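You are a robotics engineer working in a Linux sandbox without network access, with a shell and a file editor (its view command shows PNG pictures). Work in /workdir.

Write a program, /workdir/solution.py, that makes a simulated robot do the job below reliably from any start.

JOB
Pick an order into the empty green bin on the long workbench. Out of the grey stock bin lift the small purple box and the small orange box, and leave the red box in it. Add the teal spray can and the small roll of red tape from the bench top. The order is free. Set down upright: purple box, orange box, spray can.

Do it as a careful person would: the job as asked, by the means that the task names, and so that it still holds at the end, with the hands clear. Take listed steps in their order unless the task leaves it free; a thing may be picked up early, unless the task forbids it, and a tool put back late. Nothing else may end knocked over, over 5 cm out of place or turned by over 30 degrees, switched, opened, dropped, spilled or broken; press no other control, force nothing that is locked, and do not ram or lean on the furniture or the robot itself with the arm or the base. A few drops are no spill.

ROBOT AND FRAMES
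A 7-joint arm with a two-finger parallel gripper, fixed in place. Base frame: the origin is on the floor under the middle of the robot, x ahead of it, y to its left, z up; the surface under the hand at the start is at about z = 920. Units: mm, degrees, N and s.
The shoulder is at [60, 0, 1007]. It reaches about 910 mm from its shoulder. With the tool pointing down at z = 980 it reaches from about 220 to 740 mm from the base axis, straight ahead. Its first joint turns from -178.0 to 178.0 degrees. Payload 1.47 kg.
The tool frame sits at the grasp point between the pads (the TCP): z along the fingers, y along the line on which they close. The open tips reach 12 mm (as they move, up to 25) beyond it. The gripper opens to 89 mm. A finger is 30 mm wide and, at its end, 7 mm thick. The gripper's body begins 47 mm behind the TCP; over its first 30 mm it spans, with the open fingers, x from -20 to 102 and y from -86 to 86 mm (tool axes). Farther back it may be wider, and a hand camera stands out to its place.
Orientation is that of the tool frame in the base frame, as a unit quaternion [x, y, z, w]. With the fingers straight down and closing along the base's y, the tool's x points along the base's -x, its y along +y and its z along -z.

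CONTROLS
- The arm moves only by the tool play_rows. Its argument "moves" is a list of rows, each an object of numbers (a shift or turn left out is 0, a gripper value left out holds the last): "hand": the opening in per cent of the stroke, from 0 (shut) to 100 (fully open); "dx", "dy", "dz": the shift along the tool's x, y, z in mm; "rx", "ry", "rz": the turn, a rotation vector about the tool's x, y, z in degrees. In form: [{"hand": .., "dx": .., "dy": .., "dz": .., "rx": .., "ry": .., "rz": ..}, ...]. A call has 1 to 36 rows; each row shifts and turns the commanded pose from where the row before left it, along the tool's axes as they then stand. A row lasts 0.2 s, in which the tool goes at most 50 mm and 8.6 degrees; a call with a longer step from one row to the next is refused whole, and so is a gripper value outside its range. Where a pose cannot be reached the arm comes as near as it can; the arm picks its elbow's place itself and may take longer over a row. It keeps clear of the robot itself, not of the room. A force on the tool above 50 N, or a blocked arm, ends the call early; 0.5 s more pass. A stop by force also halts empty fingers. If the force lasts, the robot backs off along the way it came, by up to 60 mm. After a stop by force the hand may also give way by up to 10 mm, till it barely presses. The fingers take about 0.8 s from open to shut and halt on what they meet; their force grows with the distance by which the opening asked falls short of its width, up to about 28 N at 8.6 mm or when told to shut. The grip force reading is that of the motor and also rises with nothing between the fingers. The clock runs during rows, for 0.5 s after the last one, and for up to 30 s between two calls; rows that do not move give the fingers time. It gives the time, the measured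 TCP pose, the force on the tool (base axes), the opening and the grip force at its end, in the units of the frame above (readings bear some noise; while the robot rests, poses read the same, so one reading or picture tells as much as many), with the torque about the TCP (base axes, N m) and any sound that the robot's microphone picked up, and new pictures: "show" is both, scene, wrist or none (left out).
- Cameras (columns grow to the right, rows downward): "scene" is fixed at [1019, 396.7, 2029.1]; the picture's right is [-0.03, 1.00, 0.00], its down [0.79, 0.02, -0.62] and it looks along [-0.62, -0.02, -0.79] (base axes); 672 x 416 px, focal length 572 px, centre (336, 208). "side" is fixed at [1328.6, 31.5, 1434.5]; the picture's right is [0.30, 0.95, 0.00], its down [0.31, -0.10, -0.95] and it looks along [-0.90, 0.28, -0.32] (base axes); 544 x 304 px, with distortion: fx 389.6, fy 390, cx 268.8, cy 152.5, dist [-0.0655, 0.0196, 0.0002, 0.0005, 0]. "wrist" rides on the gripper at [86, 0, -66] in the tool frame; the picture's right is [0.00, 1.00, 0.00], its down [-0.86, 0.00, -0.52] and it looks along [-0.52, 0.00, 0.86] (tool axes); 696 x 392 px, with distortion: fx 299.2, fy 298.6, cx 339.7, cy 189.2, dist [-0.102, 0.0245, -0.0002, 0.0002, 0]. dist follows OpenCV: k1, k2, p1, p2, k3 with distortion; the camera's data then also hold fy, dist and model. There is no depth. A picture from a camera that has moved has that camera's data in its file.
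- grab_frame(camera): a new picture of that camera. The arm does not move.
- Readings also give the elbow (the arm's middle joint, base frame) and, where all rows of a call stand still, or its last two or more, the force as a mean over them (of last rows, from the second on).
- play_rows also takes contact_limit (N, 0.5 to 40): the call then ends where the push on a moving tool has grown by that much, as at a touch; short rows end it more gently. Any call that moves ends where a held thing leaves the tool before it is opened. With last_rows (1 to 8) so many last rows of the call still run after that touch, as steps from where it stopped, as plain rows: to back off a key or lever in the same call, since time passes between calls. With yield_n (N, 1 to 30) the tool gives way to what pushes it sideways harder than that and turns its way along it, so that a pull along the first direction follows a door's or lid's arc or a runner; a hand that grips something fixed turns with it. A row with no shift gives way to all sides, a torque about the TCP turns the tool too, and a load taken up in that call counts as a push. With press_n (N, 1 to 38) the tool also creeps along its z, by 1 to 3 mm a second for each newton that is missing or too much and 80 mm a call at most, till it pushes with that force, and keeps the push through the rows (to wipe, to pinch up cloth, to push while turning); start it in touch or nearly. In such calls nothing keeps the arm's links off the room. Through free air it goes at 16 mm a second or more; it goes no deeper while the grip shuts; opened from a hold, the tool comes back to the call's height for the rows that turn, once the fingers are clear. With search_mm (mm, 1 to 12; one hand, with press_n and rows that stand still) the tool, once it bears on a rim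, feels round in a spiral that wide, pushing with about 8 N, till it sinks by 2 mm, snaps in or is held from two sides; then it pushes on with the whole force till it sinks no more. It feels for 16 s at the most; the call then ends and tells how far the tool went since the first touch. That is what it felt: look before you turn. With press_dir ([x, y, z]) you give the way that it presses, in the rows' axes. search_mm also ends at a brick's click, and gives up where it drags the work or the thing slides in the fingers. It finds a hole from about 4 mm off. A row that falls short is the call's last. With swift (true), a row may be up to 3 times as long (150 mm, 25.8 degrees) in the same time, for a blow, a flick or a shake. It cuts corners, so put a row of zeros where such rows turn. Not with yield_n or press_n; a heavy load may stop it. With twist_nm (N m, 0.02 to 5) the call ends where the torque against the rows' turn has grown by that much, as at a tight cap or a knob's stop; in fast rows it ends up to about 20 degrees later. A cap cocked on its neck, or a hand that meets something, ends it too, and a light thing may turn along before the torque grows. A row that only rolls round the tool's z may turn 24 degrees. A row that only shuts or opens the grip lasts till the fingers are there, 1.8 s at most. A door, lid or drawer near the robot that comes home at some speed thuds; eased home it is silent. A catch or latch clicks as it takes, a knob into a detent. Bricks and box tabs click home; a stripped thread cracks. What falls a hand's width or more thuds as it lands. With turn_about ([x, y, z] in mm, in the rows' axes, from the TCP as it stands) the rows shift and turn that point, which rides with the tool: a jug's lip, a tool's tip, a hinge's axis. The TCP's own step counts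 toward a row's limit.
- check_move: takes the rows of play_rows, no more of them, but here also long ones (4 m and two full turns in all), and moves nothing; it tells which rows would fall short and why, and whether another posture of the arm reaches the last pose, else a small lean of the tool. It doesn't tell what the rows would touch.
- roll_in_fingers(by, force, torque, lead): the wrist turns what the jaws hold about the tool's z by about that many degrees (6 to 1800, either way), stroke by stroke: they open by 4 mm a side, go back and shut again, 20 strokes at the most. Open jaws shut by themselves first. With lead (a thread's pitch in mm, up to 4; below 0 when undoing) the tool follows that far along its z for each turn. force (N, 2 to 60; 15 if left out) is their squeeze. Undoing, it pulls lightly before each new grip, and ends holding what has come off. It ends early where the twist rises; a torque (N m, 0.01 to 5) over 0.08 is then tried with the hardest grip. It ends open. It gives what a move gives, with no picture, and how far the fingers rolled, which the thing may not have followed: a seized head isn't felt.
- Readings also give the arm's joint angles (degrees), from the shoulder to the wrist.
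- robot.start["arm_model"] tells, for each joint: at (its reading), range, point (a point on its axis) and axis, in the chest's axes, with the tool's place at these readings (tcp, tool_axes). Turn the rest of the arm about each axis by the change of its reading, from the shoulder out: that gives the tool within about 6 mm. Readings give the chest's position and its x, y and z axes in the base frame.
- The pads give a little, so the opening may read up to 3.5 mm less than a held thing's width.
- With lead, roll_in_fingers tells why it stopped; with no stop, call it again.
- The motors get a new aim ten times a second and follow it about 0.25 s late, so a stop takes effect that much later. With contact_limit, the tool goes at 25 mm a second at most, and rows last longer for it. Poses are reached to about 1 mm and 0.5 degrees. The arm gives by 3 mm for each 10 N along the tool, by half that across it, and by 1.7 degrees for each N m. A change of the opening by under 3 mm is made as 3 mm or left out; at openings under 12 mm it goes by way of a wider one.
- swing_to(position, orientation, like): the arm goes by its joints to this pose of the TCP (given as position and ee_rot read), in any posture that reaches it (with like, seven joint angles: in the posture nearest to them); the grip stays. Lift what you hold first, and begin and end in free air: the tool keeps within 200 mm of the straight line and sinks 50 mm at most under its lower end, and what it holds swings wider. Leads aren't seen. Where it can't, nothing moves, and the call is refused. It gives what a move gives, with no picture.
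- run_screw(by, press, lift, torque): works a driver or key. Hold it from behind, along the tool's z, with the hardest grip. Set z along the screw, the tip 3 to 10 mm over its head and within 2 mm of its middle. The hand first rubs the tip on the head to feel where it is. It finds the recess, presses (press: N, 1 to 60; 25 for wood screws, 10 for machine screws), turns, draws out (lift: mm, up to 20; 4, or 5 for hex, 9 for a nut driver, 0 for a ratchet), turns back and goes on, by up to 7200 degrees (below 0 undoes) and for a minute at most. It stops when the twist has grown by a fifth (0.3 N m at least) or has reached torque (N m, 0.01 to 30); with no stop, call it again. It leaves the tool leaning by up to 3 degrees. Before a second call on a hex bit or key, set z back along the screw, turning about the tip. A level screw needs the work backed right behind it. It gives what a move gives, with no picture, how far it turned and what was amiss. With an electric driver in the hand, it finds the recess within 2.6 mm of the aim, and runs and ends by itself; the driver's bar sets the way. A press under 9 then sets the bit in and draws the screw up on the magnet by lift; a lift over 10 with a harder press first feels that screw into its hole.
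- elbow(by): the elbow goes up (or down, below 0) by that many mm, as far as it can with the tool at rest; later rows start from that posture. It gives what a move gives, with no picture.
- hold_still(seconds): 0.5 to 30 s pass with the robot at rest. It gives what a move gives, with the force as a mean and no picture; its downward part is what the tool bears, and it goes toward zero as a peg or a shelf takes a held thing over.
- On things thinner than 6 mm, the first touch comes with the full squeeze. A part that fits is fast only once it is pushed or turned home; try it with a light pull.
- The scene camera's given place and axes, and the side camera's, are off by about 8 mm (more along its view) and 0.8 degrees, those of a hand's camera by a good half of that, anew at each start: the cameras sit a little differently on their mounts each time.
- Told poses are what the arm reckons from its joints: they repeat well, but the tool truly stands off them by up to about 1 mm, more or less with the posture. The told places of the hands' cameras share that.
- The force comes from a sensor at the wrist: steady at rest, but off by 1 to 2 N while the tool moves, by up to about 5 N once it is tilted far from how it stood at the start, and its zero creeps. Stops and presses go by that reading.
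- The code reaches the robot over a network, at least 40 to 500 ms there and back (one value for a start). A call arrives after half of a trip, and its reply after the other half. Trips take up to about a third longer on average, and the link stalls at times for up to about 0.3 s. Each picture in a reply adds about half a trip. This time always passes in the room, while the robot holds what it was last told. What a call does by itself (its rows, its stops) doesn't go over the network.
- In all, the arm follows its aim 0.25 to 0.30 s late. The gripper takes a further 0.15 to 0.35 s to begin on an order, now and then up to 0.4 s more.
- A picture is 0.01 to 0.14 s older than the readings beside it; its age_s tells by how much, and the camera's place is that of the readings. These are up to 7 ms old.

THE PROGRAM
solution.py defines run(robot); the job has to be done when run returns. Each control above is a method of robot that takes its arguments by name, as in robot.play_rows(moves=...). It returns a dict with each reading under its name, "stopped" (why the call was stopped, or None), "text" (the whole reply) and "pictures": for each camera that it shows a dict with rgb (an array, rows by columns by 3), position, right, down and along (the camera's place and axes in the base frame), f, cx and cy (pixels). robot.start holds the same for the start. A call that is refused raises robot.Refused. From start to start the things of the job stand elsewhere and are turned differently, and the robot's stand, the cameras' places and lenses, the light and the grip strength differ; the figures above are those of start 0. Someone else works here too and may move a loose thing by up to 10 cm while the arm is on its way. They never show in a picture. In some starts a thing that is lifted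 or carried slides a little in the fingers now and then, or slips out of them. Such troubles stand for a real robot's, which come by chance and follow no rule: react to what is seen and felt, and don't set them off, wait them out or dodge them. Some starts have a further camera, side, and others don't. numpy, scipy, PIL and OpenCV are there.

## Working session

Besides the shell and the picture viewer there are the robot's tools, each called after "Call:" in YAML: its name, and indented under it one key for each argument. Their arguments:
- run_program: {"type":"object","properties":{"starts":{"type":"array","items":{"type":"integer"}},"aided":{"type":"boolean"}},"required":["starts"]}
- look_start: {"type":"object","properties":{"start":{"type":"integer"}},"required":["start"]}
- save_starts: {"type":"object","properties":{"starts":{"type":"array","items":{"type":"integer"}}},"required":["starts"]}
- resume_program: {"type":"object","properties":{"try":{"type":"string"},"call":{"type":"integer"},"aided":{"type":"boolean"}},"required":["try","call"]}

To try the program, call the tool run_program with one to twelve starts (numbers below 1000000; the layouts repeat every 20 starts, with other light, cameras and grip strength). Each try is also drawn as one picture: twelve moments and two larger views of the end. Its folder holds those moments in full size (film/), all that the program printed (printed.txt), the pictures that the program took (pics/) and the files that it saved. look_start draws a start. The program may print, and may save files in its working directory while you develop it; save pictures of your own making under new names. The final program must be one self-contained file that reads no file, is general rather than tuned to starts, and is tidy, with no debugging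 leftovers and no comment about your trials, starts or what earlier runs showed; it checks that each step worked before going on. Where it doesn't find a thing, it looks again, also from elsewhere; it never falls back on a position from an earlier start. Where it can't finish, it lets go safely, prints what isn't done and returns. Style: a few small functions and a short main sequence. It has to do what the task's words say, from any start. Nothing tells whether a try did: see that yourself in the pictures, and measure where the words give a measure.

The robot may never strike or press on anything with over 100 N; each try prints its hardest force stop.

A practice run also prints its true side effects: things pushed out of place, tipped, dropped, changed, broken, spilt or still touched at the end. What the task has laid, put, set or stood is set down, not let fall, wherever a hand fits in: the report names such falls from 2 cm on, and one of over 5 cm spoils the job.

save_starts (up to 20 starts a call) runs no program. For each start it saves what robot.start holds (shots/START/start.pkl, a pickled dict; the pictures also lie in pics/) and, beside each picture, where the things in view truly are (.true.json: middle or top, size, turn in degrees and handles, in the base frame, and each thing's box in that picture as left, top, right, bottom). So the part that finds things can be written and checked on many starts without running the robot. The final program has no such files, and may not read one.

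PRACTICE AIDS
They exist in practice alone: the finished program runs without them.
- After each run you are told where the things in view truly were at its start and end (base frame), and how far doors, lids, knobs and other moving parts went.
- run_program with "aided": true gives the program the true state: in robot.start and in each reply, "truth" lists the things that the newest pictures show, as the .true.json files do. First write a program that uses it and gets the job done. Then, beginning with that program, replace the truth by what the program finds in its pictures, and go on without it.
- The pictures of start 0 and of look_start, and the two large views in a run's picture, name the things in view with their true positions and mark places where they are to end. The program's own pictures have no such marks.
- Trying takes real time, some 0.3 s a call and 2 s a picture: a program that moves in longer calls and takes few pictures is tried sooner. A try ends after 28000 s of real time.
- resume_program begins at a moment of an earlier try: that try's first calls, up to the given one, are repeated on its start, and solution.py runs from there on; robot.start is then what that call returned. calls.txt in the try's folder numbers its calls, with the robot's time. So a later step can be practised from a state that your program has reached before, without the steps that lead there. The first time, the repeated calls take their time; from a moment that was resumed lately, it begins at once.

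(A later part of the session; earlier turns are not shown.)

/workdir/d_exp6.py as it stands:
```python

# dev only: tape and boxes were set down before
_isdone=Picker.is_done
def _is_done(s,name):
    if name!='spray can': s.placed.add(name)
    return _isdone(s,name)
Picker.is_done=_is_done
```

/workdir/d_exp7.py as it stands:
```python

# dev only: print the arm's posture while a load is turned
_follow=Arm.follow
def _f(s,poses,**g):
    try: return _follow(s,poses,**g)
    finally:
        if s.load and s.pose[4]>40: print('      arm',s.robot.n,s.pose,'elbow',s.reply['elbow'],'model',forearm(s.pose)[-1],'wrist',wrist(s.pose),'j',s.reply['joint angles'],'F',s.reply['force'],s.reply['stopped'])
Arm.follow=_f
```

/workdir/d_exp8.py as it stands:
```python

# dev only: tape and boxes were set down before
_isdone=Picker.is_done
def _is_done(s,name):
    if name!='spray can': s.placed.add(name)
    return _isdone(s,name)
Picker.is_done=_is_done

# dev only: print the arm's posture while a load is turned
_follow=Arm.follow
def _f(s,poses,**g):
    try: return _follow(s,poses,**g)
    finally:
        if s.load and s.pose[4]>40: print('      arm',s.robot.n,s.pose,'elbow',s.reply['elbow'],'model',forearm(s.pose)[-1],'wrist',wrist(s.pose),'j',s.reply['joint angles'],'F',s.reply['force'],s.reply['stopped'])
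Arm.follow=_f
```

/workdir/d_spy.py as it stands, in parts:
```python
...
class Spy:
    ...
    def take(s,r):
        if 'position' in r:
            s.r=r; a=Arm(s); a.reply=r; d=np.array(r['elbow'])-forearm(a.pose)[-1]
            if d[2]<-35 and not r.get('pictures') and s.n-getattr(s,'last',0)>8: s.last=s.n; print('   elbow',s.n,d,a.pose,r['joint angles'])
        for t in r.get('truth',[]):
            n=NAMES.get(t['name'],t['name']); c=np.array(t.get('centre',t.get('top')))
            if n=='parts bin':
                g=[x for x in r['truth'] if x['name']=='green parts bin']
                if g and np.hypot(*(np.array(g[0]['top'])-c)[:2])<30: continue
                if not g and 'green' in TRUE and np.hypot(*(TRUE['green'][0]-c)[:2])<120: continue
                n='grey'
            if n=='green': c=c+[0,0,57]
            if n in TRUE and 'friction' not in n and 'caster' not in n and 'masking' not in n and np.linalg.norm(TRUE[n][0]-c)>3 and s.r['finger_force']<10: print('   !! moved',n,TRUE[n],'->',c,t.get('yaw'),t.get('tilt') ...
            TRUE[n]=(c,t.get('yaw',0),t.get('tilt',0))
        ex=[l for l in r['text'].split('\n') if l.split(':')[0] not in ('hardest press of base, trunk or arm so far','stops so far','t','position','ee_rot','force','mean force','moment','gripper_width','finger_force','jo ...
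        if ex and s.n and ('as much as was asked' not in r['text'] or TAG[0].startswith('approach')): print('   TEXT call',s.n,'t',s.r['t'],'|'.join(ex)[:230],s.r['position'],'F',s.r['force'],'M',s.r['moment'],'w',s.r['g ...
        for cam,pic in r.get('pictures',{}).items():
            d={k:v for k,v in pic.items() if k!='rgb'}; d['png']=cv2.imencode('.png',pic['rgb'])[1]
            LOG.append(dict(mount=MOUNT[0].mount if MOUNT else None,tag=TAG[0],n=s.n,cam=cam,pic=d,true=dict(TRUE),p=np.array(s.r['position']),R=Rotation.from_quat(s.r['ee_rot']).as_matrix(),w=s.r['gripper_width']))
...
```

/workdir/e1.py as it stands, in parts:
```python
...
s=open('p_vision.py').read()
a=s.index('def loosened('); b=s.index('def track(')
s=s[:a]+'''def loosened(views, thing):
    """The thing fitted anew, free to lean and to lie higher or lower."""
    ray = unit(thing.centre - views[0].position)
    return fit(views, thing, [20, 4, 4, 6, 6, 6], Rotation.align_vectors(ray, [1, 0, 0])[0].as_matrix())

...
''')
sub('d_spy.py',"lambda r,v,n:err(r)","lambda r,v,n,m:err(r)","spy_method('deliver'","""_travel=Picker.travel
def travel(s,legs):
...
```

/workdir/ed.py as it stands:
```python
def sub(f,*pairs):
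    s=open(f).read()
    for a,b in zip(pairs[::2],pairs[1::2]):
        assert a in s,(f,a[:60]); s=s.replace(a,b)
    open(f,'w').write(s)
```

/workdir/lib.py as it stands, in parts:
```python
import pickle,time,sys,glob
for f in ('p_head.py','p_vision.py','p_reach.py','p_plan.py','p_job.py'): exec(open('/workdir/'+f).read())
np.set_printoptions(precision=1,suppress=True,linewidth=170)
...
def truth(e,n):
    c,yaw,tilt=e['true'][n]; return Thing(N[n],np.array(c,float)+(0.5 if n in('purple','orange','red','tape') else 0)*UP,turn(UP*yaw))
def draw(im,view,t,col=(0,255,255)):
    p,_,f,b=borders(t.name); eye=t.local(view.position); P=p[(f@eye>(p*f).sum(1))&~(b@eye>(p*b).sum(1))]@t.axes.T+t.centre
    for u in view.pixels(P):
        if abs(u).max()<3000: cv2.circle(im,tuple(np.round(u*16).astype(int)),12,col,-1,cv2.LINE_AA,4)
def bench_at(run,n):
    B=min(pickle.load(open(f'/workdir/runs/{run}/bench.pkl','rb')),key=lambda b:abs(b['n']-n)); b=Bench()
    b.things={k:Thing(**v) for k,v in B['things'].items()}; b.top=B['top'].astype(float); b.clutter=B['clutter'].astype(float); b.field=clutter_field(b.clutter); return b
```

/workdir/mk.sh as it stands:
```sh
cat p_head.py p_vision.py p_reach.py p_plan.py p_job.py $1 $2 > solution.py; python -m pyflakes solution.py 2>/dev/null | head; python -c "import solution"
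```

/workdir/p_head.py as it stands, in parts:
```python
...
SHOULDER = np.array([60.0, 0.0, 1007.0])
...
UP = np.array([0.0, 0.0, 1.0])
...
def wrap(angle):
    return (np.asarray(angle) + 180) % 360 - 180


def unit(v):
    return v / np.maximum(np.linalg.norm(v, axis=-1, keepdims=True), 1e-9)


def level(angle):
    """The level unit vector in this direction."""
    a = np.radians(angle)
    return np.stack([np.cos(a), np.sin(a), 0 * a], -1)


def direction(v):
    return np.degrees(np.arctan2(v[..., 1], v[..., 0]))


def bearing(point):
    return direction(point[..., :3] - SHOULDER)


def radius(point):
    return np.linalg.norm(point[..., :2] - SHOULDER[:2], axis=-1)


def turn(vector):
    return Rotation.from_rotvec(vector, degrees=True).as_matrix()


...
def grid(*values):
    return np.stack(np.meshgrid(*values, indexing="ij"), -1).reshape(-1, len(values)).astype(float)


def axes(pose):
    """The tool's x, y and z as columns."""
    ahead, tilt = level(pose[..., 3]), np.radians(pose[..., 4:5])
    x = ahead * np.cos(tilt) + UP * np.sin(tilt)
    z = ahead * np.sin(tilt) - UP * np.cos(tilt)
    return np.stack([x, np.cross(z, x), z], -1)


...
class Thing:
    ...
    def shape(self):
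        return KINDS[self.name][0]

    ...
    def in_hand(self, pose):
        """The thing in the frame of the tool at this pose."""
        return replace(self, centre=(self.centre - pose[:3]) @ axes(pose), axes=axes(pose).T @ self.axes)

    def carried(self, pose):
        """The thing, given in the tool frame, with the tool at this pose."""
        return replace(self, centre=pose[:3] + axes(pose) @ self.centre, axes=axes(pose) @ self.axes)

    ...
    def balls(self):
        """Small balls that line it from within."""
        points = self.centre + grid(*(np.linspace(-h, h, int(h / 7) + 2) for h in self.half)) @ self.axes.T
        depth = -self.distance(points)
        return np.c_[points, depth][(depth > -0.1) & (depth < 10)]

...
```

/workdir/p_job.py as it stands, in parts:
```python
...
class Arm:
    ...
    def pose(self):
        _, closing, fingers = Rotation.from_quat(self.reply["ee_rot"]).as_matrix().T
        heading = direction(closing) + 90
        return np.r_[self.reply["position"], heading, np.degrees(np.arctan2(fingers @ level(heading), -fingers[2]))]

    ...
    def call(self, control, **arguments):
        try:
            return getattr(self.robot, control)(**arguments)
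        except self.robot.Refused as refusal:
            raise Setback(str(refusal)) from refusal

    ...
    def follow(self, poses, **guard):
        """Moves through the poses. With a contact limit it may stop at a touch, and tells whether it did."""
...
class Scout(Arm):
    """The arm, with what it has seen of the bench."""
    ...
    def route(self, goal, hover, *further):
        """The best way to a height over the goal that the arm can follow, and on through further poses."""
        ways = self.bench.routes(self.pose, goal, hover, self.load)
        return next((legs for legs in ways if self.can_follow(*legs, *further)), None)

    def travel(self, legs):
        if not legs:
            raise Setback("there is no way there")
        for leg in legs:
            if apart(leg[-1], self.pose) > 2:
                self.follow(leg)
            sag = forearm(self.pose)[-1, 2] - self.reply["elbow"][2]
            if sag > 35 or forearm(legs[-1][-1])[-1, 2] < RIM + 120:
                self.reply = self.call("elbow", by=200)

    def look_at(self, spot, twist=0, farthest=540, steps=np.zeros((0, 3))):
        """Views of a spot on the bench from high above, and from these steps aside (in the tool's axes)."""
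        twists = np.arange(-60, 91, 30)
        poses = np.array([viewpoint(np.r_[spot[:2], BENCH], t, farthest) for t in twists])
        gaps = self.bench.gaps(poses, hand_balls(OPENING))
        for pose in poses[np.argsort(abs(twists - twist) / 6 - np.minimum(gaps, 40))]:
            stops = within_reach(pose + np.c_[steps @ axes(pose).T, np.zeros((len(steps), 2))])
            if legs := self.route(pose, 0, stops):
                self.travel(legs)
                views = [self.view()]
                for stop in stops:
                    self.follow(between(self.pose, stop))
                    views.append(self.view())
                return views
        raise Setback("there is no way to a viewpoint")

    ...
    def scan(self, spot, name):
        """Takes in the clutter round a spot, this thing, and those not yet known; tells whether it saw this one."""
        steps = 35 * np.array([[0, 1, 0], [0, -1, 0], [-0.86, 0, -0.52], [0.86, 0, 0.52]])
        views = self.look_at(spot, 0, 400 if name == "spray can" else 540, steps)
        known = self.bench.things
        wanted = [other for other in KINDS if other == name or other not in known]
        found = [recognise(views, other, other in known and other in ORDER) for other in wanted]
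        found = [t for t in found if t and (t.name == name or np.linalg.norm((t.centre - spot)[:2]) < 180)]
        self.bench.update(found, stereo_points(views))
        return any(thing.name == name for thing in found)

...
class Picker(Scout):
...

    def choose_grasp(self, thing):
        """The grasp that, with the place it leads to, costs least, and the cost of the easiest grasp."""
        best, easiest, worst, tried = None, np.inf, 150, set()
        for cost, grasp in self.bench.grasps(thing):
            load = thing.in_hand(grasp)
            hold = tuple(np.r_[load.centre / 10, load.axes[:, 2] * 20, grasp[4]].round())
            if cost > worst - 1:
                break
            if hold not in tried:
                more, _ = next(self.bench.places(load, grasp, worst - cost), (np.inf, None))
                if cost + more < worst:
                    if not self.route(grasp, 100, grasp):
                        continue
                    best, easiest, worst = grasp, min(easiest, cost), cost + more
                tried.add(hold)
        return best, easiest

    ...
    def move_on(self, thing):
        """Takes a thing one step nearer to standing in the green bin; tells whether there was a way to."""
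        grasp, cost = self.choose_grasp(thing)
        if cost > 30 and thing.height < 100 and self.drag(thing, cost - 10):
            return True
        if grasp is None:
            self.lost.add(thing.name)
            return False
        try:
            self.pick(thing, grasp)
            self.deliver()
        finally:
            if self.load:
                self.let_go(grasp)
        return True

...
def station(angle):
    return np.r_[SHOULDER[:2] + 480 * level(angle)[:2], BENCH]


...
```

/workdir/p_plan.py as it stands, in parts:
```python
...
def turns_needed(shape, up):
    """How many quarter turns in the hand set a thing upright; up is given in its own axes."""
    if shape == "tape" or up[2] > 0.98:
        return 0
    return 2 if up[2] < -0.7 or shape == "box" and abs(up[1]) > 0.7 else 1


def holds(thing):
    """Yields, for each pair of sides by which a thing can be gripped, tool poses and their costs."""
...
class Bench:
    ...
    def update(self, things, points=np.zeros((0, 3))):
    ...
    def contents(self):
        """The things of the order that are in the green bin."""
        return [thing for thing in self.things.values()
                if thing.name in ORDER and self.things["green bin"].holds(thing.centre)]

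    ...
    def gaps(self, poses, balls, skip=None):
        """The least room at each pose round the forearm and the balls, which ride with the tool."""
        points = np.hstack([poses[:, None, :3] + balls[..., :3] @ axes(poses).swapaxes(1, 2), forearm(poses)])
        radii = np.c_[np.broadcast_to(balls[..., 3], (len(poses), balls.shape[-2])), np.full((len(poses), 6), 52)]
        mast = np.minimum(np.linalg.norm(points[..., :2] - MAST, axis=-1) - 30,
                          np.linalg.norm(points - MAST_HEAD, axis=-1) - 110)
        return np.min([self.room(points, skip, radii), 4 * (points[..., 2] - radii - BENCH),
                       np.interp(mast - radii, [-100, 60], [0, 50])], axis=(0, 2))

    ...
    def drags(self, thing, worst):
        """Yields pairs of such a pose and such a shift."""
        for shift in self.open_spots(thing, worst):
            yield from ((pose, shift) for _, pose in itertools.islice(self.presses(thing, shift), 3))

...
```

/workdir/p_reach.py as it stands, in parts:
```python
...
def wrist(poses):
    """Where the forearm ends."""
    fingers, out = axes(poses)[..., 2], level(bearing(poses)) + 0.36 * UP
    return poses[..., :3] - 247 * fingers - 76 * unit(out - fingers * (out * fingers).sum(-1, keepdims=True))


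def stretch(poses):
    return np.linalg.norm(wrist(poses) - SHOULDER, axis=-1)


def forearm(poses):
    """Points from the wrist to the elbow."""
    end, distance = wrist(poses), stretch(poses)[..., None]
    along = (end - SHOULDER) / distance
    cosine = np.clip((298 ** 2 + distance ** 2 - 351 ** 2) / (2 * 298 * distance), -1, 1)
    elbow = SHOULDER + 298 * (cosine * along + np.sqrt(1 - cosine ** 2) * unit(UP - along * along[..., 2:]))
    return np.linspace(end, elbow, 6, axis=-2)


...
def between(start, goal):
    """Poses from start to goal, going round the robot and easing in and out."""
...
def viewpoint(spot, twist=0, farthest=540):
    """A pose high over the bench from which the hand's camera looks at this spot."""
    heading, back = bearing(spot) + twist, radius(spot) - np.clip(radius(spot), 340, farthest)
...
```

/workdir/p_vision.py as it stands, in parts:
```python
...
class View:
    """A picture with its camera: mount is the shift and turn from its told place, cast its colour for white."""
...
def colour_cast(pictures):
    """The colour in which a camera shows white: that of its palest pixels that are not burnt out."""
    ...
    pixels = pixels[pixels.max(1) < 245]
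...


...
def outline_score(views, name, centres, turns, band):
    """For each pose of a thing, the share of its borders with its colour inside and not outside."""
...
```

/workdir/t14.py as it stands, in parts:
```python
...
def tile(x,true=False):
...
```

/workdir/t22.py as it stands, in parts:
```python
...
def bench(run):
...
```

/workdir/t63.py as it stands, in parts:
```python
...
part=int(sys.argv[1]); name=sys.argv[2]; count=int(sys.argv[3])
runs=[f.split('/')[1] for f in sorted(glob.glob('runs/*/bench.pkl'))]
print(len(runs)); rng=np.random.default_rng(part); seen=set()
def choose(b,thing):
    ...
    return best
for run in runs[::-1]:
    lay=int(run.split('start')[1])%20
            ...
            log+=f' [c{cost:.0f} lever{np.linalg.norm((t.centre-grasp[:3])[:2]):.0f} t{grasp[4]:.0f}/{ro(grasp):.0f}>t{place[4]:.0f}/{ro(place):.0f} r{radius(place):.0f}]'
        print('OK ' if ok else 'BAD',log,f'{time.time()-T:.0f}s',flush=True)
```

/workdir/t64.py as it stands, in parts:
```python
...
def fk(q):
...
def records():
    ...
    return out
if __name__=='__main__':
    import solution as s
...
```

```bash
cd /workdir; for f in reach plan job; do cp p_$f.py p_${f}_045.txt; done
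python - <<'E'
from ed import sub
sub('p_reach.py',
'''def forearm(poses):
    """Points from the wrist to the elbow."""
    end, distance = wrist(poses), stretch(poses)[..., None]
    along = (end - SHOULDER) / distance
    cosine = np.clip((298 ** 2 + distance ** 2 - 351 ** 2) / (2 * 298 * distance), -1, 1)
    elbow = SHOULDER + 298 * (cosine * along + np.sqrt(1 - cosine ** 2) * unit(UP - along * along[..., 2:]))
    return np.linspace(end, elbow, 6, axis=-2)
''',
'''def elbow(poses):
    along, distance = unit(wrist(poses) - SHOULDER), stretch(poses)[..., None]
    cosine = np.clip((298 ** 2 + distance ** 2 - 351 ** 2) / (2 * 298 * distance), -1, 1)
    return SHOULDER + 298 * (cosine * along + np.sqrt(1 - cosine ** 2) * unit(UP - along * along[..., 2:]))


def forearm(poses):
    """Points from the wrist to the elbow. Where the fingers point outward, the wrist may be anywhere round their line."""
    ring = poses[:, None, :3] + (76 * level(np.arange(0, 360, 45)) - 247 * UP) @ axes(poses).swapaxes(1, 2)
    outward = (axes(poses)[..., 2] * level(bearing(poses))).sum(1) > 0.65
    ends = np.where(outward[:, None, None], ring, wrist(poses)[:, None])
    return np.hstack([ends, np.linspace(ends.mean(1), elbow(poses), 6, axis=1)[1:]])
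''')
sub('p_plan.py',
'''        radii = np.c_[np.broadcast_to(balls[..., 3], (len(poses), balls.shape[-2])), np.full((len(poses), 6), 52)]
''','''        radii = np.full(points.shape[:2], 52.0)
        radii[:, :balls.shape[-2]] = balls[..., 3]
''')
sub('p_job.py','forearm(self.pose)[-1, 2]','elbow(self.pose)[2]','forearm(legs[-1][-1])[-1, 2]','elbow(legs[-1][-1])[2]')
sub('d_spy.py','forearm(a.pose)[-1]','elbow(a.pose)')
sub('d_exp7.py','forearm(s.pose)[-1]','elbow(s.pose)')
E
cat lib.py | head -40
cat > t65.py <<'E'
from lib import *
src=open('t63.py').read(); exec(src[src.index('def choose'):src.index('for run in runs')])
def play(b,name,steps=7):
    g=b.things['green bin']; log=''; ro=lambda p:wrap(p[3]-bearing(p))
    for step in range(steps):
        t=b.things[name]
        if g.holds(t.centre) and not turns_needed(t.shape,t.axes[2]): return 'OK '+log
        grasp,cost,place=choose(b,t)
        if cost>30 and t.height<100 and (d:=next(b.drags(t,cost-10),None)):
            b.update([replace(t,centre=t.centre+d[1])]); log+=f' drag{np.linalg.norm(d[1]):.0f} t{d[0][4]:.0f} r{radius(t.centre+d[1]):.0f}'; continue
        if grasp is None: return 'BAD'+log+' NOGRASP'
        load=t.in_hand(grasp); b.update([load.carried(place)]); b.parked.add(name)
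        log+=f' [c{cost:.0f} lever{np.linalg.norm((t.centre-grasp[:3])[:2]):.0f} t{grasp[4]:.0f}/{ro(grasp):.0f}>t{place[4]:.0f}/{ro(place):.0f} r{radius(place):.0f} {place[:2].round()}]'
    return 'BAD'+log
if __name__=='__main__':
  for f in sorted(glob.glob('runs/*/bench.pkl')):
    run=f.split('/')[1]
    if int(run.split('start')[1])%20 in map(int,sys.argv[1:]):
        for B in [B for B in pickle.load(open(f,'rb')) if 'spray can' in B['things']][:5]:
            b=bench_at(run,B['n'])
            if len(b.contents())>=3 and 'spray can' not in [t.name for t in b.contents()]:
                T=time.time(); print(run,B['n'],b.things['spray can'].centre.round(),play(b,'spray can'),f'{time.time()-T:.0f}s',flush=True); break
E
OMP_NUM_THREADS=1 python t65.py 2 6
```

```text
import pickle,time,sys,glob
for f in ('p_head.py','p_vision.py','p_reach.py','p_plan.py','p_job.py'): exec(open('/workdir/'+f).read())
np.set_printoptions(precision=1,suppress=True,linewidth=170)
N={'purple':'purple box','orange':'orange box','red':'red box','can':'spray can','tape':'tape','green':'green bin','grey':'grey bin'}
def load(run):
    L=pickle.load(open(f'/workdir/runs/{run}/log.pkl','rb'))
    for e in L: e['pic']['rgb']=cv2.imdecode(e['pic']['png'],1)
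    return L
def truth(e,n):
    c,yaw,tilt=e['true'][n]; return Thing(N[n],np.array(c,float)+(0.5 if n in('purple','orange','red','tape') else 0)*UP,turn(UP*yaw))
def draw(im,view,t,col=(0,255,255)):
    p,_,f,b=borders(t.name); eye=t.local(view.position); P=p[(f@eye>(p*f).sum(1))&~(b@eye>(p*b).sum(1))]@t.axes.T+t.centre
    for u in view.pixels(P):
        if abs(u).max()<3000: cv2.circle(im,tuple(np.round(u*16).astype(int)),12,col,-1,cv2.LINE_AA,4)
def bench_at(run,n):
    B=min(pickle.load(open(f'/workdir/runs/{run}/bench.pkl','rb')),key=lambda b:abs(b['n']-n)); b=Bench()
    b.things={k:Thing(**v) for k,v in B['things'].items()}; b.top=B['top'].astype(float); b.clutter=B['clutter'].astype(float); b.field=clutter_field(b.clutter); return bTraceback (most recent call last):
  File "/workdir/t65.py", line 22, in <module>
    T=time.time(); print(run,B['n'],b.things['spray can'].centre.round(),play(b,'spray can'),f'{time.time()-T:.0f}s',flush=True); break
                                                                         ~~~~^^^^^^^^^^^^^^^
  File "/workdir/t65.py", line 8, in play
    grasp,cost,place=choose(b,t)
                     ~~~~~~^^^^^
  File "<string>", line 3, in choose
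    value = next()
  File "<string>", line 20, in ranked
  File "<string>", line 159, in risk
  File "<string>", line 135, in risk
  File "<string>", line 120, in gaps
  File "<string>", line 41, in forearm
    return _nx.concatenate(arrs, 1, dtype=dtype, casting=casting)
           ~~~~~~~~~~~~~~~^^^^^^^^^^^^^^^^^^^^^^^^^^^^^^^^^^^^^^^
ValueError: all the input array dimensions except for the concatenation axis must match exactly, but along dimension 0, the array at index 0 has size 40 and the array at index 1 has size 39
```

```bash
cd /workdir; python - <<'E'
from ed import sub
sub('p_reach.py',
'''    """Points from the wrist to the elbow. Where the fingers point outward, the wrist may be anywhere round their line."""
    ring = poses[:, None, :3] + (76 * level(np.arange(0, 360, 45)) - 247 * UP) @ axes(poses).swapaxes(1, 2)
    outward = (axes(poses)[..., 2] * level(bearing(poses))).sum(1) > 0.65
    ends = np.where(outward[:, None, None], ring, wrist(poses)[:, None])
    return np.hstack([ends, np.linspace(ends.mean(1), elbow(poses), 6, axis=1)[1:]])
''','''    """Points from the wrist to the elbow. With the fingers pointing outward, the wrist may swing round their line."""
    line = np.linspace(wrist(poses), elbow(poses), 6, axis=1)
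    ring = poses[:, None, :3] + (76 * level(np.arange(0, 360, 45)) - 247 * UP) @ axes(poses).swapaxes(1, 2)
    outward = (axes(poses)[..., 2] * level(bearing(poses))).sum(1) > 0.65
    return np.hstack([line, np.where(outward[:, None, None], ring, line[:, :1])])
''')
E
OMP_NUM_THREADS=1 python t65.py 2 6
```

```text
021_start22 167 [660. 564. 953.] OK  drag240 t25 r597 [c3 lever0 t-15/23>t75/25 r595 [ 646. -101.]] [c2 lever0 t0/0>t0/-7 r432 [473. 126.]] 4s
021_start26 169 [ 777.  550. 1020.] OK  [c38 lever12 t70/-6>t70/33 r401 [412. 193.]] 0s
022_start46 170 [ 778.  550. 1020.] OK  [c33 lever12 t70/0>t70/33 r403 [414. 194.]] 0s
045_start282 66 [536. 353. 953.] OK  [c3 lever0 t-10/22>t80/0 r580 [351. 502.]] [c2 lever0 t0/0>t0/-7 r431 [473. 124.]] 4s
```

```bash
cd /workdir; python - <<'E'
from ed import sub
sub('p_reach.py','(76 * level(np.arange(0, 360, 45)) - 247 * UP)','(88 * level(np.arange(0, 360, 30)) - 247 * UP)')
E
cat > d_swing.py <<'E'

# dev only: try swing_to from a flipped wrist
def run(robot):
    np.set_printoptions(precision=1, suppress=True, linewidth=170)
    a=Scout(robot)
    def show(tag): print(tag,a.pose,a.reply['joint angles'],'t',a.reply['t'],a.reply['stopped'])
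    def swing(pose,like):
        try:
            a.reply=robot.swing_to(position=[float(v) for v in pose[:3]],orientation=[float(v) for v in Rotation.from_matrix(axes(pose)).as_quat()],like=[float(v) for v in like])
            return True
        except robot.Refused as e: print('refused',str(e)[:200])
    goal=viewpoint(station(45)); nominal=[45,0,0,90,0,90,0]
    a.follow(between(a.pose,goal)); show('view')
    p=np.r_[381,502,1285,75,85.]
    for way in (0,1,2):
        swing(p,[-25.6, 9.8, 69.6, 126.5, -49.7, -40.7, 28.4]); show('B')
        try:
            if way: a.follow(between(a.pose,goal if way==1 else np.r_[294.8,366,1295.3,57.4,53.5])); show('rows')
        except Setback as e: show(str(e))
        swing(goal,nominal); show('swung')
        if a.reply['joint angles'][5]<0:
            swing(np.r_[goal[:3]+100*level(45),45,80],nominal); show('swung80'); swing(goal,nominal); show('swung')
E
sh mk.sh d_swing.py
```

```text
(no output)
```

Call:
run_program:
  starts: [2]
  aided: true

```text
start 2: the program ran to its end; ended at 33 s after 9 calls; force stops 0; side effects: none; picture: runs/048_start2/film.png
truly, at the start (base frame, mm): rivets box middle [99.0, 495.0, 965.0], turned -135.0 degrees; green parts bin top [435.0, 94.0, 923.0], turned 40.0 degrees; wall anchors box middle [0.0, 594.0, 965.0], turned -135.0 degrees; starting fluid spray can middle [659.0, 561.0, 953.0], turned 148.0 degrees; electrical tape roll middle [163.0, 349.0, 929.0], turned -123.0 degrees; duct tape roll middle [352.0, 706.0, 1211.0], turned -45.0 degrees; parts bin middle [78.0, 573.0, 980.0], turned -135.0 degrees; roofing nails box middle [113.0, 608.0, 965.0], turned -135.0 degrees; friction tape roll middle [385.0, 738.0, 1211.0], turned -45.0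 degrees; emery cloth roll middle [417.0, 771.0, 1211.0], turned -45.0 degrees; quart varnish can middle [465.0, 681.0, 981.0], turned -17.0 degrees
truly, at the end (base frame, mm): rivets box middle [99.0, 495.0, 965.0], turned -135.0 degrees; green parts bin top [435.0, 94.0, 923.0], turned 40.0 degrees; wall anchors box middle [0.0, 594.0, 965.0], turned -135.0 degrees; starting fluid spray can middle [659.0, 561.0, 953.0], turned 148.0 degrees; electrical tape roll middle [163.0, 349.0, 929.0], turned -123.0 degrees; parts bin middle [435.0, 94.0, 980.0], turned 40.0 degrees; duct tape roll middle [352.0, 706.0, 1211.0], turned -45.0 degrees; marking spray can middle [683.0, 429.0, 1020.0], turned 42.0 degrees; friction tape roll middle [385.0, 738.0, 1211.0], turned -45.0 degrees
view [ 371.3  311.6 1288.8   44.8   31. ] [45.2, -22.3, -0.2, 97.4, -0.1, 73.9, 0.3] t 5.5 None
B [ 380.7  502.4 1285.2   75.1   85. ] [22.9, 0.9, 14.1, 104.7, -78.6, -38.8, 71.4] t 8.6 None
swung [ 370.9  311.2 1289.4   45.1   31. ] [45.8, -22.4, -0.5, 97.4, -0.3, 74.0, 0.3] t 11.6 None
B [ 381.2  501.7 1285.1   74.7   85. ] [22.0, 0.6, 15.0, 105.1, -78.1, -38.5, 71.0] t 14.7 None
rows [ 374.2  319.1 1288.6   46.9   33.9] [48.4, 21.3, -9.1, 30.2, -173.5, -94.9, 176.5] t 17.4 None
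swung [ 371.5  311.2 1289.    45.    31.1] [44.3, -22.4, 0.5, 97.5, 0.1, 73.8, -0.2] t 23.9 None
B [ 380.8  501.9 1285.1   75.1   85. ] [23.7, 0.9, 13.2, 104.5, -78.9, -38.8, 71.8] t 27.0 None
rows [ 294.8  366.2 1295.4   57.3   53.8] [-5.1, -18.7, 37.5, 82.3, -148.3, -61.9, 157.1] t 29.3 None
swung [ 371.1  311.5 1288.5   45.1   31. ] [44.0, -22.4, 0.7, 97.5, 0.4, 73.9, -0.4] t 33.4 None
```

```bash
cd /workdir; python - <<'E'
from ed import sub
sub('p_job.py',
'''    def look_at(self, spot, twist=0, farthest=540, steps=np.zeros((0, 3))):
        """Views of a spot on the bench from high above, and from these steps aside (in the tool's axes)."""
''','''    def unbend(self):
        """Swings a wrist that is bent backward into its usual posture, in the free air over the bench."""
        if self.reply["joint angles"][5] < 0:
            pose = viewpoint(station(min(bearing(self.pose), 70)))
            with suppress(Setback):
                self.travel(self.route(np.r_[pose[:3], self.pose[3:]], 0))
                self.reply = self.call("swing_to", position=pose[:3].tolist(),
                                       orientation=Rotation.from_matrix(axes(pose)).as_quat().tolist(),
                                       like=[float(pose[3]), 0, 0, 90, 0, 90, 0])

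    def look_at(self, spot, twist=0, farthest=540, steps=np.zeros((0, 3))):
        """Views of a spot on the bench from high above, and from these steps aside (in the tool's axes)."""
        self.unbend()
''',
'''        grasp, cost = self.choose_grasp(thing)
''','''        self.unbend()
        grasp, cost = self.choose_grasp(thing)
''')
E
cat >> d_exp7.py <<'E'
_unbend=Scout.unbend
def _u(s):
    q=s.reply['joint angles']; _unbend(s)
    if q[5]<0: print('      arm unbend',s.robot.n,q,'->',s.reply['joint angles'],s.pose)
Scout.unbend=_u
E
cat d_exp6.py d_exp7.py > d_exp8.py; sh mk.sh d_exp8.py d_spy.py
```

```text
(no output)
```

Call:
resume_program:
  try: "044_start282"
  call: 186
  aided: true

```text
start 282: the program ran to its end; ended at 660 s after 221 calls; force stops 0; side effects: none; picture: runs/049_start282/film.png
truly, at the start (base frame, mm): rivets box middle [99.0, 495.0, 965.0], turned -135.0 degrees; green parts bin top [435.0, 94.0, 923.0], turned 40.0 degrees; wall anchors box middle [0.0, 594.0, 965.0], turned -135.0 degrees; starting fluid spray can middle [659.0, 561.0, 953.0], turned 148.0 degrees; electrical tape roll middle [163.0, 349.0, 929.0], turned -123.0 degrees; parts bin middle [78.0, 573.0, 980.0], turned -135.0 degrees; roofing nails box middle [113.0, 608.0, 965.0], turned -135.0 degrees; duct tape roll middle [352.0, 706.0, 1211.0], turned -45.0 degrees; friction tape roll middle [385.0, 738.0, 1211.0], turned -45.0 degrees
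truly, at the end (base frame, mm): rivets box middle [364.0, 124.0, 965.0], turned -140.0 degrees; green parts bin top [435.0, 94.0, 923.0], turned 40.0 degrees; wall anchors box middle [454.0, 16.0, 965.0], turned -141.0 degrees; starting fluid spray can middle [471.0, 124.0, 1023.0], turned 144.0 degrees; electrical tape roll middle [416.0, 76.0, 932.0], turned 179.0 degrees; parts bin middle [435.0, 94.0, 980.0], turned 40.0 degrees
truly, parts that move: first caster wheel turns from 0 (shut) to 360 (open) degrees: -0 at the start, -0 to -0 on the way, -0 at the end; second caster wheel turns from 0 (shut) to 360 (open) degrees: 0 at the start, 0 to 0 on the way, 0 at the end
spray can: it slipped out of the hand
spray can: it slipped out of the hand
```

```bash
cd /workdir; grep -v "recognise\|track\|check (" runs/049_start282/out.txt | cut -c1-250 | sed -n 8,80p
```

```text
   elbow 60 [  88.7 -178.5  -36.4] [ 415.    14.1 1289.4    2.7   30.6] [-110.3, 48.0, 154.0, 103.6, -40.3, 94.1, 32.3]
   TEXT call 61 t 413.8 out of reach, approached as far as the arm can: row 1 [415.3, 14.5, 1289.3] F [0.3, -0.4, 0.4] M [0.02, 0.07, 0.05] w 11.5
   choose_grasp #68 t418 cpu3 spray can [536.2 353.8 951.   58.1 -10. ] r593 roll21 cost 2.6 depth 35
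   check_load #80 t443 cpu0 drop 0.0 [-1.1 -0.  -1.2] can s0.49 up[1.0, -0.0, -0.0] err [-2.8 -0.1 -0.6] tilt 90
   pick #80 t443 cpu0 w 63.7 F [0.1, 0.1, -3.4] joints [-118.6, -38.1, 142.4, 67.5, 17.1, 90.0, -31.1]
   carry from z977 at z1202 to z1181 rows [12, 17, 2]
   !! moved can (array([535., 353., 977.]), 148.0, 90) -> [531. 353. 953.] 149.0 90 t 444.8 tcp [533.5, 351.4, 1045.0]
   TEXT call 82 t 444.8 stopped in row 4: the held thing left the tool; the commanded pose is now the measured one [533.5, 351.4, 1045.0] F [0.2, -0.1, -0.1] M [0.0, 0.03, 0.01] w 6.4
   let_go #83 t447 cpu0 [ 533.4  351.2 1045.3   58.2  -10.2]
spray can: it slipped out of the hand
   scan #96 t461 cpu8 spray can [533.1 350.7 953. ] True
   choose_grasp #98 t461 cpu3 spray can [530.8 351.7 951.   59.6 -10. ] r588 roll23 cost 2.7 depth 35
   check_load #110 t493 cpu0 drop 0 [-1.3 -0.  -2.5] can s0.42 up[1.0, -0.0, 0.0] err [-2.7 -0.2 -0.6] tilt 90
   pick #110 t493 cpu0 w 63.7 F [0.2, 0.0, -3.2] joints [-112.9, -40.0, 133.0, 69.0, 22.7, 90.5, -35.7]
   carry from z975 at z1200 to z1181 rows [12, 17, 1]
   elbow 113 [ -40.1 -191.   -80.7] [ 653.5 -128.3 1198.7   15.1   80.1] [-106.4, 45.7, 106.3, 125.6, 4.6, -6.4, -48.4]
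      arm 113 [ 653.5 -128.3 1198.7   15.1   80.1] elbow [52.1, -204.9, 1222.2] model [  92.2  -13.9 1302.9] wrist [ 395.9 -144.9 1185.5] j [-106.4, 45.7, 106.3, 125.6, 4.6, -6.4, -48.4] F [0.3, -0.2, -2.6] None
   TEXT call 114 t 503.4 out of reach, approached as far as the arm can: row 1 [654.0, -128.2, 1199.6] F [0.1, 0.1, -2.8] M [-0.07, 0.08, 0.05] w 63.7
      arm 115 [ 652.5 -130.4 1180.2   14.9   79.8] elbow [62.9, -57.9, 1299.1] model [  97.5  -16.4 1302.2] wrist [ 394.8 -146.3 1168.4] j [-135.8, 13.0, 122.7, 117.0, 97.6, 24.4, -115.4] F [0.1, -0.2, -2.5] None
   check_load #116 t504 cpu0 drop 34.0 [-34.7   0.    3.5] can s0.42 up[0.0, 0.0, 1.0] err [-37.8   0.    2.5] tilt 1
   carry from z1180 at z1230 to z1218 rows [3, 12, 1]
      arm 118 [ 652.4 -129.9 1231.1   15.    79.9] elbow [55.0, -61.0, 1298.0] model [  82.8  -10.  1304. ] wrist [ 394.8 -146.3 1218.8] j [-138.0, 14.8, 127.1, 113.2, 85.3, 21.8, -102.2] F [0.2, -0.4, -2.7] None
      arm 119 [ 481.1  130.9 1230.3   55.    80.5] elbow [-56.1, -125.0, 1251.0] model [ -52.6   20.2 1282.2] wrist [ 288.2  -41.  1224.7] j [-141.2, 43.7, 152.1, 139.2, 66.2, 33.8, -90.9] F [0.5, 0.0, -3.0] None
      arm 120 [ 480.7  131.8 1218.3   54.5   79.8] elbow [-57.0, -126.8, 1250.1] model [ -52.7   19.4 1282.2] wrist [ 286.7  -38.9 1214.5] j [-140.7, 44.1, 152.0, 140.8, 66.8, 32.3, -92.1] F [0.1, -0.2, -3.0] None
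   check_load #121 t511 cpu0 drop 0.0 [-1.3 -0.  -2.5] can s0.42 up[0.0, -0.0, 1.0] err [-3.  -0.1 -2.5] tilt 1
   carry from z1218 at z1206 to z1181 rows [1, 10, 2]
   elbow 123 [  -5.5 -149.6  -35.5] [ 480.8  132.1 1205.8   54.6   79.8] [-139.6, 44.4, 150.8, 142.1, 67.9, 31.4, -93.8]
      arm 123 [ 480.8  132.1 1205.8   54.6   79.8] elbow [-55.0, -130.9, 1248.0] model [ -49.5   18.7 1283.5] wrist [ 287.   -38.8 1202.2] j [-139.6, 44.4, 150.8, 142.1, 67.9, 31.4, -93.8] F [0.0, 0.0, -2.9] None
   TEXT call 124 t 513.7 out of reach, approached as far as the arm can: row 1 [481.1, 132.0, 1205.6] F [0.1, -0.1, -3.0] M [-0.05, -0.02, 0.06] w 63.7
      arm 125 [ 652.8  -68.4 1206.4   30.3   79.9] elbow [65.9, -58.1, 1298.9] model [  95.6  -14.9 1302.5] wrist [ 405.9 -144.7 1202.2] j [-134.7, 12.6, 121.9, 114.4, 84.4, 38.5, -105.3] F [0.1, -0.3, -2.6] None
      arm 126 [ 652.3  -68.7 1180.5   29.7   79.9] elbow [70.0, -52.9, 1300.2] model [ 102.   -17.4 1301.5] wrist [ 404.8 -142.8 1175.8] j [-135.4, 11.3, 121.6, 117.0, 89.2, 39.3, -110.5] F [0.0, -0.3, -2.9] None
   check_load #127 t518 cpu0 drop 0 [-1.3 -0.  -2.5] can s0.42 up[0.0, 0.0, 1.0] err [-2.9  0.3 -3.2] tilt 1
      arm 129 [ 652.7  -68.3 1181.6   30.2   80.1] elbow [71.1, -53.0, 1299.9] model [ 102.9  -17.9 1301.4] wrist [ 405.7 -144.1 1176.5] j [-135.2, 11.1, 121.1, 116.7, 89.3, 40.1, -110.4] F [0.2, -0.2, -2.5] None
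      arm 130 [ 650.6  -70.1 1039.2   30.    80. ] elbow [143.9, 9.9, 1292.0] model [ 171.7  -47.2 1279.2] wrist [ 403.4 -145.2 1034.4] j [-138.6, -9.5, 114.6, 126.6, 112.7, 61.6, -130.3] F [0.3, -0.2, -2.6] None
      arm 131 [ 652.3  -68.1 1021.5   30.1   80. ] elbow [158.9, 21.9, 1286.9] model [ 183.9  -51.6 1273.1] wrist [ 405.2 -143.7 1016.7] j [-139.5, -13.5, 114.8, 127.2, 115.7, 65.1, -131.6] F [0.0, 0.0, 0.0] stopped in row 13: the force on the tool c
   !! moved can (array([ 653.,  -68., 1023.]), 135.0, 1) -> [ 649.  -64. 1022.] 135.0 4 t 531.1 tcp [652.1, -68.2, 1020.5]
   set_down #132 t531 cpu0 True [ 652.3  -68.6 1020.8   30.    79.9] r596 roll37 dz -0.3 uv [-61.7 262.6]
   scan #149 t549 cpu8 spray can [ 644.9  -59.5 1020. ] True
   choose_grasp #150 t549 cpu1 spray can [ 650.1  -65.  1085.    -6.3    0. ] r594 roll0 cost 2.4 depth 35
   check_load #162 t577 cpu0 drop 2.0 [ 0.5 -0.  67.3] can s0.37 up[0.0, 0.0, 1.0] err [-4.5 -0.6  3.2] tilt 3
   pick #162 t577 cpu1 w 65.3 F [0.0, 0.0, -2.9] joints [-155.2, -36.9, 121.7, 55.2, 31.6, 101.5, -14.5]
   carry from z1110 at z1260 to z1250 rows [8, 7, 1]
   TEXT call 164 t 580.7 heard: thud|stopped in row 9: the held thing left the tool; the commanded pose is now the measured one [538.8, -48.5, 1260.0] F [-0.1, -0.1, 0.3] M [0.01, -0.01, 0.02] w 0.0
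   !! moved can (array([ 575.,  -58., 1022.]), 128.0, 3) -> [ 581.  -57. 1020.] 128.0 0 t 582.8 tcp [539.0, -48.2, 1259.9]
   let_go #165 t583 cpu0 [ 539.   -48.2 1259.9   -6.3    0.1]
spray can: it slipped out of the hand
   elbow 167 [  57.2 -201.2  -40.4] [ 436.1  -38.5 1260.4   -5.6   41. ] [-125.9, 54.4, 154.4, 119.2, -45.3, 76.8, 34.1]
   TEXT call 168 t 586.8 out of reach, approached as far as the arm can: row 1 [436.3, -38.5, 1260.1] F [0.0, -0.6, 0.5] M [0.04, 0.07, 0.1] w 80.0
   scan #178 t595 cpu9 spray can [ 539.4  -48.6 1020. ] True
   choose_grasp #179 t595 cpu1 spray can [ 579.7  -57.5 1085.    -6.3    0. ] r523 roll0 cost 2.4 depth 35
   check_load #191 t623 cpu0 drop 2.0 [ 0.2 -0.  68.4] can s0.60 up[-0.01, -0.0, 1.0] err [1.8 0.1 1.3] tilt 1
   pick #191 t623 cpu0 w 63.7 F [0.0, -0.3, -3.2] joints [-134.4, -20.3, 113.6, 79.9, 18.8, 91.5, -12.2]
   carry from z1111 at z1261 to z1251 rows [8, 7, 1]
   check_load #196 t630 cpu0 drop 0.0 [ 0.2  0.  66.4] can s0.60 up[-0.0, -0.0, 1.0] err [ 2.  -0.7 -0.1]
   set_down #201 t643 cpu0 True [ 473.5  124.2 1089.4    9.8   -0.1] r432 roll-7 dz 6.3 uv [-47.9  -0. ]
cpu 73
```

```bash
cd /workdir; cat > t66.py <<'E'
from t64 import *
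import collections
c=collections.defaultdict(list)
for run,kind,q in records():
    if kind=='pick' and run>='021': c[run].append(int(q[2]))
print({k:v for k,v in c.items() if max(map(abs,v))>80}); print(len(c))
E
python t66.py; grep -h "check_load" runs/0[2-4]*/out.txt | grep " can " | awk '{d=$6; print}' | grep -E "drop (1[0-9]|[2-4][0-9])" | cut -c1-170
cat > t67.py <<'E'
from lib import *
L=load('049_start282'); ims=[]
for n in (116,121,127):
    e=[e for e in L if e['n']==n][0]; v=View(e['pic'],e['mount'],colour_cast([x['pic'] for x in L[:4] if x['cam']=='wrist']))
    _,cl,f=e['R'].T; h=direction(cl)+90; pose=np.r_[e['p'],h,np.degrees(np.arctan2(f@level(h),-f[2]))]
    t=Thing('spray can',pose[:3]+axes(pose)@[-1.3,0,-2.5],np.eye(3))
    dr=np.arange(0,41,4); print(n,outline_score([v],'spray can',t.centre-np.outer(dr,UP),np.tile(t.axes,(len(dr),1,1)),2).round(2).tolist())
    im=e['pic']['rgb'].copy(); draw(im,v,t,(255,255,0)); draw(im,v,replace(t,centre=t.centre-34*UP),(255,0,255)); ims.append(im[...,::-1])
cv2.imwrite('v/s.png',np.hstack(ims[:2]))
E
python t67.py
```

```text
{'022_start46': [52, 97, 24, 5], '027_start33': [22, 64, 136, 122], '027_start47': [26, 28, 129, 51, 47], '045_start282': [141, 145, 148, 143, 147, 147], '049_start282': [142, 133, 121, 113]}
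34
   check_load #319 t541 cpu0 drop 18.0 [-8.   0.1 82.6] can s0.54 up[-0.0, 0.0, 1.0] err [-2.9  0.2 -4.9]
   check_load #210 t355 cpu0 drop 16.0 [-0.3 -0.3 80.2] can s0.61 up[0.0, 0.0, 1.0] err [ 3.5  0.1 -0.1]
   check_load #251 t399 cpu0 drop 18.0 [-20.8  -0.8  79.9] can s0.57 up[0.0, 0.0, 1.0] err [ 2.6 -1.1 -0. ]
   check_load #176 t279 cpu0 drop 24.0 [-24.2   0.3  88.8] can s0.61 up[-0.0, -0.01, 1.0] err [-14.    0.3  26.2] tilt 10
   check_load #183 t276 cpu0 drop 20.0 [-21.9  -0.2  83.1] can s0.80 up[-0.01, 0.0, 1.0] err [-1.4 -1.1  0.6]
   check_load #116 t504 cpu0 drop 34.0 [-34.7   0.    3.5] can s0.42 up[0.0, 0.0, 1.0] err [-37.8   0.    2.5] tilt 1
116 [-0.0, -0.01, 0.18, -0.04, 0.0, 0.0, 0.0, 0.0, 0.22, 0.3, 0.37]
121 [0.07, 0.0, 0.02, 0.08, 0.0, -0.03, 0.05, 0.0, 0.16, 0.2, 0.38]
127 [-0.03, 0.01, 0.06, 0.02, -0.0, 0.0, 0.0, 0.0, 0.16, 0.22, 0.37]
```

View /workdir/v/s.png

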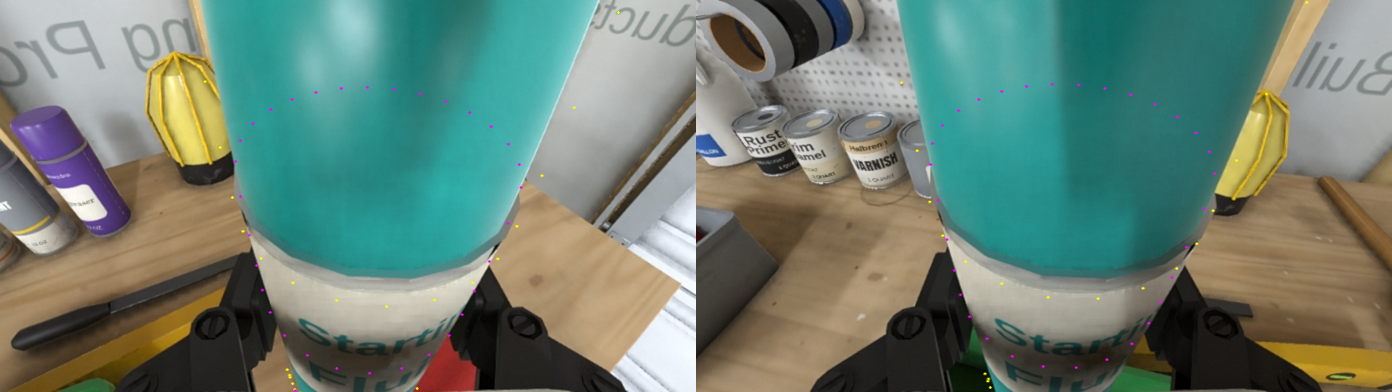

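```bash
cd /workdir; cat > t68.py <<'E'
from lib import *
def slide2(view, thing, pose, lo):
    across, along, swing, drop = grid([-2, 0, 2], [-1, 1], np.arange(-12, 13, 3), np.arange(lo, 41, 2)).T
    closing = axes(pose)[:, 1]
    turns, shifts = turn(np.outer(swing, closing)), np.c_[across, along, -drop] @ [np.cross(closing, UP), closing, UP]
    centres = pose[:3] + turns @ (thing.centre - pose[:3]) + shifts
    scores = outline_score([view], thing.name, centres, turns @ thing.axes, 2) - abs(drop) / 400 - abs(swing) / 100
    return int(drop[scores.argmax()]),round(float(scores.max()),2),int(swing[scores.argmax()])
for run in ('049_start282','045_start282','041_start256','042_start256'):
    try: L=load(run)
    except Exception as e: print(run,e); continue
    cast=colour_cast([x['pic'] for x in L[:4] if x['cam']=='wrist'])
    for e in L:
        _,cl,f=e['R'].T; h=direction(cl)+90; pose=np.r_[e['p'],h,np.degrees(np.arctan2(f@level(h),-f[2]))]
        if e['tag']=='deliver_can' and pose[4]>45 and 55<e['w']<70 and e['true']['can'][2]<20:
            v=View(e['pic'],e['mount'],cast); c=e['true']['can'][0]
            print(run,e['n'],round(pose[4]),[[slide2(v,Thing('spray can',c+dz*UP,np.eye(3)),pose,lo) for lo in (0,-6)] for dz in (-3,0,10,20)])
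E
python t68.py
```

```text
049_start282 116 80 [[(34, 0.27, 3), (-4, 0.42, 0)], [(0, 0.43, 0), (0, 0.43, 0)], [(6, 0.41, 0), (6, 0.41, 0)], [(16, 0.39, 0), (16, 0.39, 0)]]
049_start282 121 80 [[(0, 0.32, -3), (0, 0.32, -3)], [(4, 0.3, -3), (4, 0.3, -3)], [(0, 0.26, 3), (-6, 0.26, 0)], [(2, 0.27, 0), (2, 0.27, 0)]]
049_start282 127 80 [[(0, 0.35, 0), (-6, 0.41, 0)], [(0, 0.41, 0), (-4, 0.42, 0)], [(6, 0.41, 0), (6, 0.41, 0)], [(16, 0.39, 0), (16, 0.39, 0)]]
045_start282 86 85 [[(0, 0.47, 0), (0, 0.47, 0)], [(0, 0.54, 0), (-6, 0.55, 6)], [(4, 0.53, 6), (4, 0.53, 6)], [(14, 0.52, 6), (14, 0.52, 6)]]
045_start282 90 86 [[(0, 0.44, 0), (0, 0.44, 0)], [(4, 0.44, 0), (-6, 0.51, 6)], [(0, 0.48, 6), (0, 0.48, 6)], [(14, 0.48, 6), (14, 0.48, 6)]]
045_start282 92 85 [[(0, 0.48, 0), (0, 0.48, 0)], [(4, 0.47, 0), (-6, 0.52, 6)], [(4, 0.51, 6), (4, 0.51, 6)], [(14, 0.5, 6), (14, 0.5, 6)]]
045_start282 96 86 [[(0, 0.57, 0), (0, 0.57, 0)], [(2, 0.56, 0), (2, 0.56, 0)], [(12, 0.53, 0), (12, 0.53, 0)], [(22, 0.51, 0), (22, 0.51, 0)]]
041_start256 112 80 [[(34, 0.26, 3), (-2, 0.27, -3)], [(2, 0.26, -3), (2, 0.26, -3)], [(6, 0.24, 0), (6, 0.24, 0)], [(16, 0.22, 0), (-4, 0.29, 0)]]
042_start256 82 85 [[(0, 0.39, 3), (-6, 0.57, 3)], [(0, 0.5, 3), (-4, 0.58, 3)], [(2, 0.58, 3), (2, 0.58, 3)], [(14, 0.55, 3), (14, 0.55, 3)]]
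042_start256 174 60 [[(30, 0.32, 3), (30, 0.32, 3)], [(32, 0.3, 3), (32, 0.3, 3)], [(40, 0.26, 3), (40, 0.26, 3)], [(34, 0.24, -3), (34, 0.24, -3)]]
```

```bash
cd /workdir; cat > t69.py <<'E'
from t64 import *
for a,b in (([-92.4,26.8,152.9,96.8,-19.9,76.9,13.9],[42.6,-22.4,1.5,97.5,1,73.8,-.7]),([-110.3,48,154,103.6,-40.3,94.1,32.3],[0,-22.4,0,97.5,0,74,0]),([22.9,.9,14.1,104.7,-78.6,-38.8,71.4],[45.8,-22.4,-.5,97.4,-.3,74,.3]),([-5.1,-18.7,37.5,82.3,-148.3,-61.9,157.1],[44,-22.4,.7,97.5,.4,73.9,-.4]),([48.4,21.3,-9.1,30.2,-173.5,-94.9,176.5],[44,-22.4,.7,97.5,.4,73.9,-.4])):
    T=np.array([fk(q)[2] for q in np.linspace(a,b,21)]); r=np.hypot(T[:,0]-60,T[:,1])
    print('dev',np.linalg.norm(T-T[-1],axis=1).max().round(),'r',r.min().round(),r.max().round(),'z',T[:,2].min().round(),T[:,2].max().round())
E
python t69.py
cat >> t68.py <<'E'
print('---- all loads')
import collections; D=collections.defaultdict(list)
for f in sorted(glob.glob('runs/02[1-7]*/log.pkl')):
    run=f.split('/')[1]; L=load(run); cast=colour_cast([x['pic'] for x in L[:4] if x['cam']=='wrist'])
    for e in L:
        n=e['tag'].split('_')[-1]
        if e['tag'].startswith('deliver') and e['cam']=='wrist' and n in e['true'] and not e['true'][n][2] and 50<e['w']<70 and np.linalg.norm(e['true'][n][0]-e['p'])<90:
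            _,cl,f=e['R'].T; h=direction(cl)+90; pose=np.r_[e['p'],h,np.degrees(np.arctan2(f@level(h),-f[2]))]
            v=View(e['pic'],e['mount'],cast); t=truth(e,n)
            for dz in (0,6,16):
                r=[slide2(v,replace(t,centre=t.centre+dz*UP),pose,lo) for lo in (0,-6)]
                D[n,dz].append([max(d,0)*(s>.3)-dz for d,s,_ in r])
for k,v in sorted(D.items()): v=np.array(v); print(k,len(v),'mean|err|',abs(v).mean(0),'max',abs(v).max(0))
E
OMP_NUM_THREADS=1 python t68.py | sed -n '/----/,$p'
```

```text
dev 207.0 r 440.0 512.0 z 1096.0 1289.0
dev 271.0 r 356.0 484.0 z 1033.0 1290.0
dev 199.0 r 440.0 622.0 z 1284.0 1378.0
dev 299.0 r 435.0 511.0 z 1288.0 1577.0
dev 368.0 r 440.0 550.0 z 1288.0 1641.0
---- all loadsTraceback (most recent call last):
  File "/workdir/t68.py", line 21, in <module>
    run=f.split('/')[1]; L=load(run); cast=colour_cast([x['pic'] for x in L[:4] if x['cam']=='wrist'])
                                           ~~~~~~~~~~~^^^^^^^^^^^^^^^^^^^^^^^^^^^^^^^^^^^^^^^^^^^^^^^^
  File "<string>", line 49, in colour_cast
    return _nx.concatenate(arrs, 0, dtype=dtype, casting=casting)
           ~~~~~~~~~~~~~~~^^^^^^^^^^^^^^^^^^^^^^^^^^^^^^^^^^^^^^^
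ValueError: need at least one array to concatenate
```

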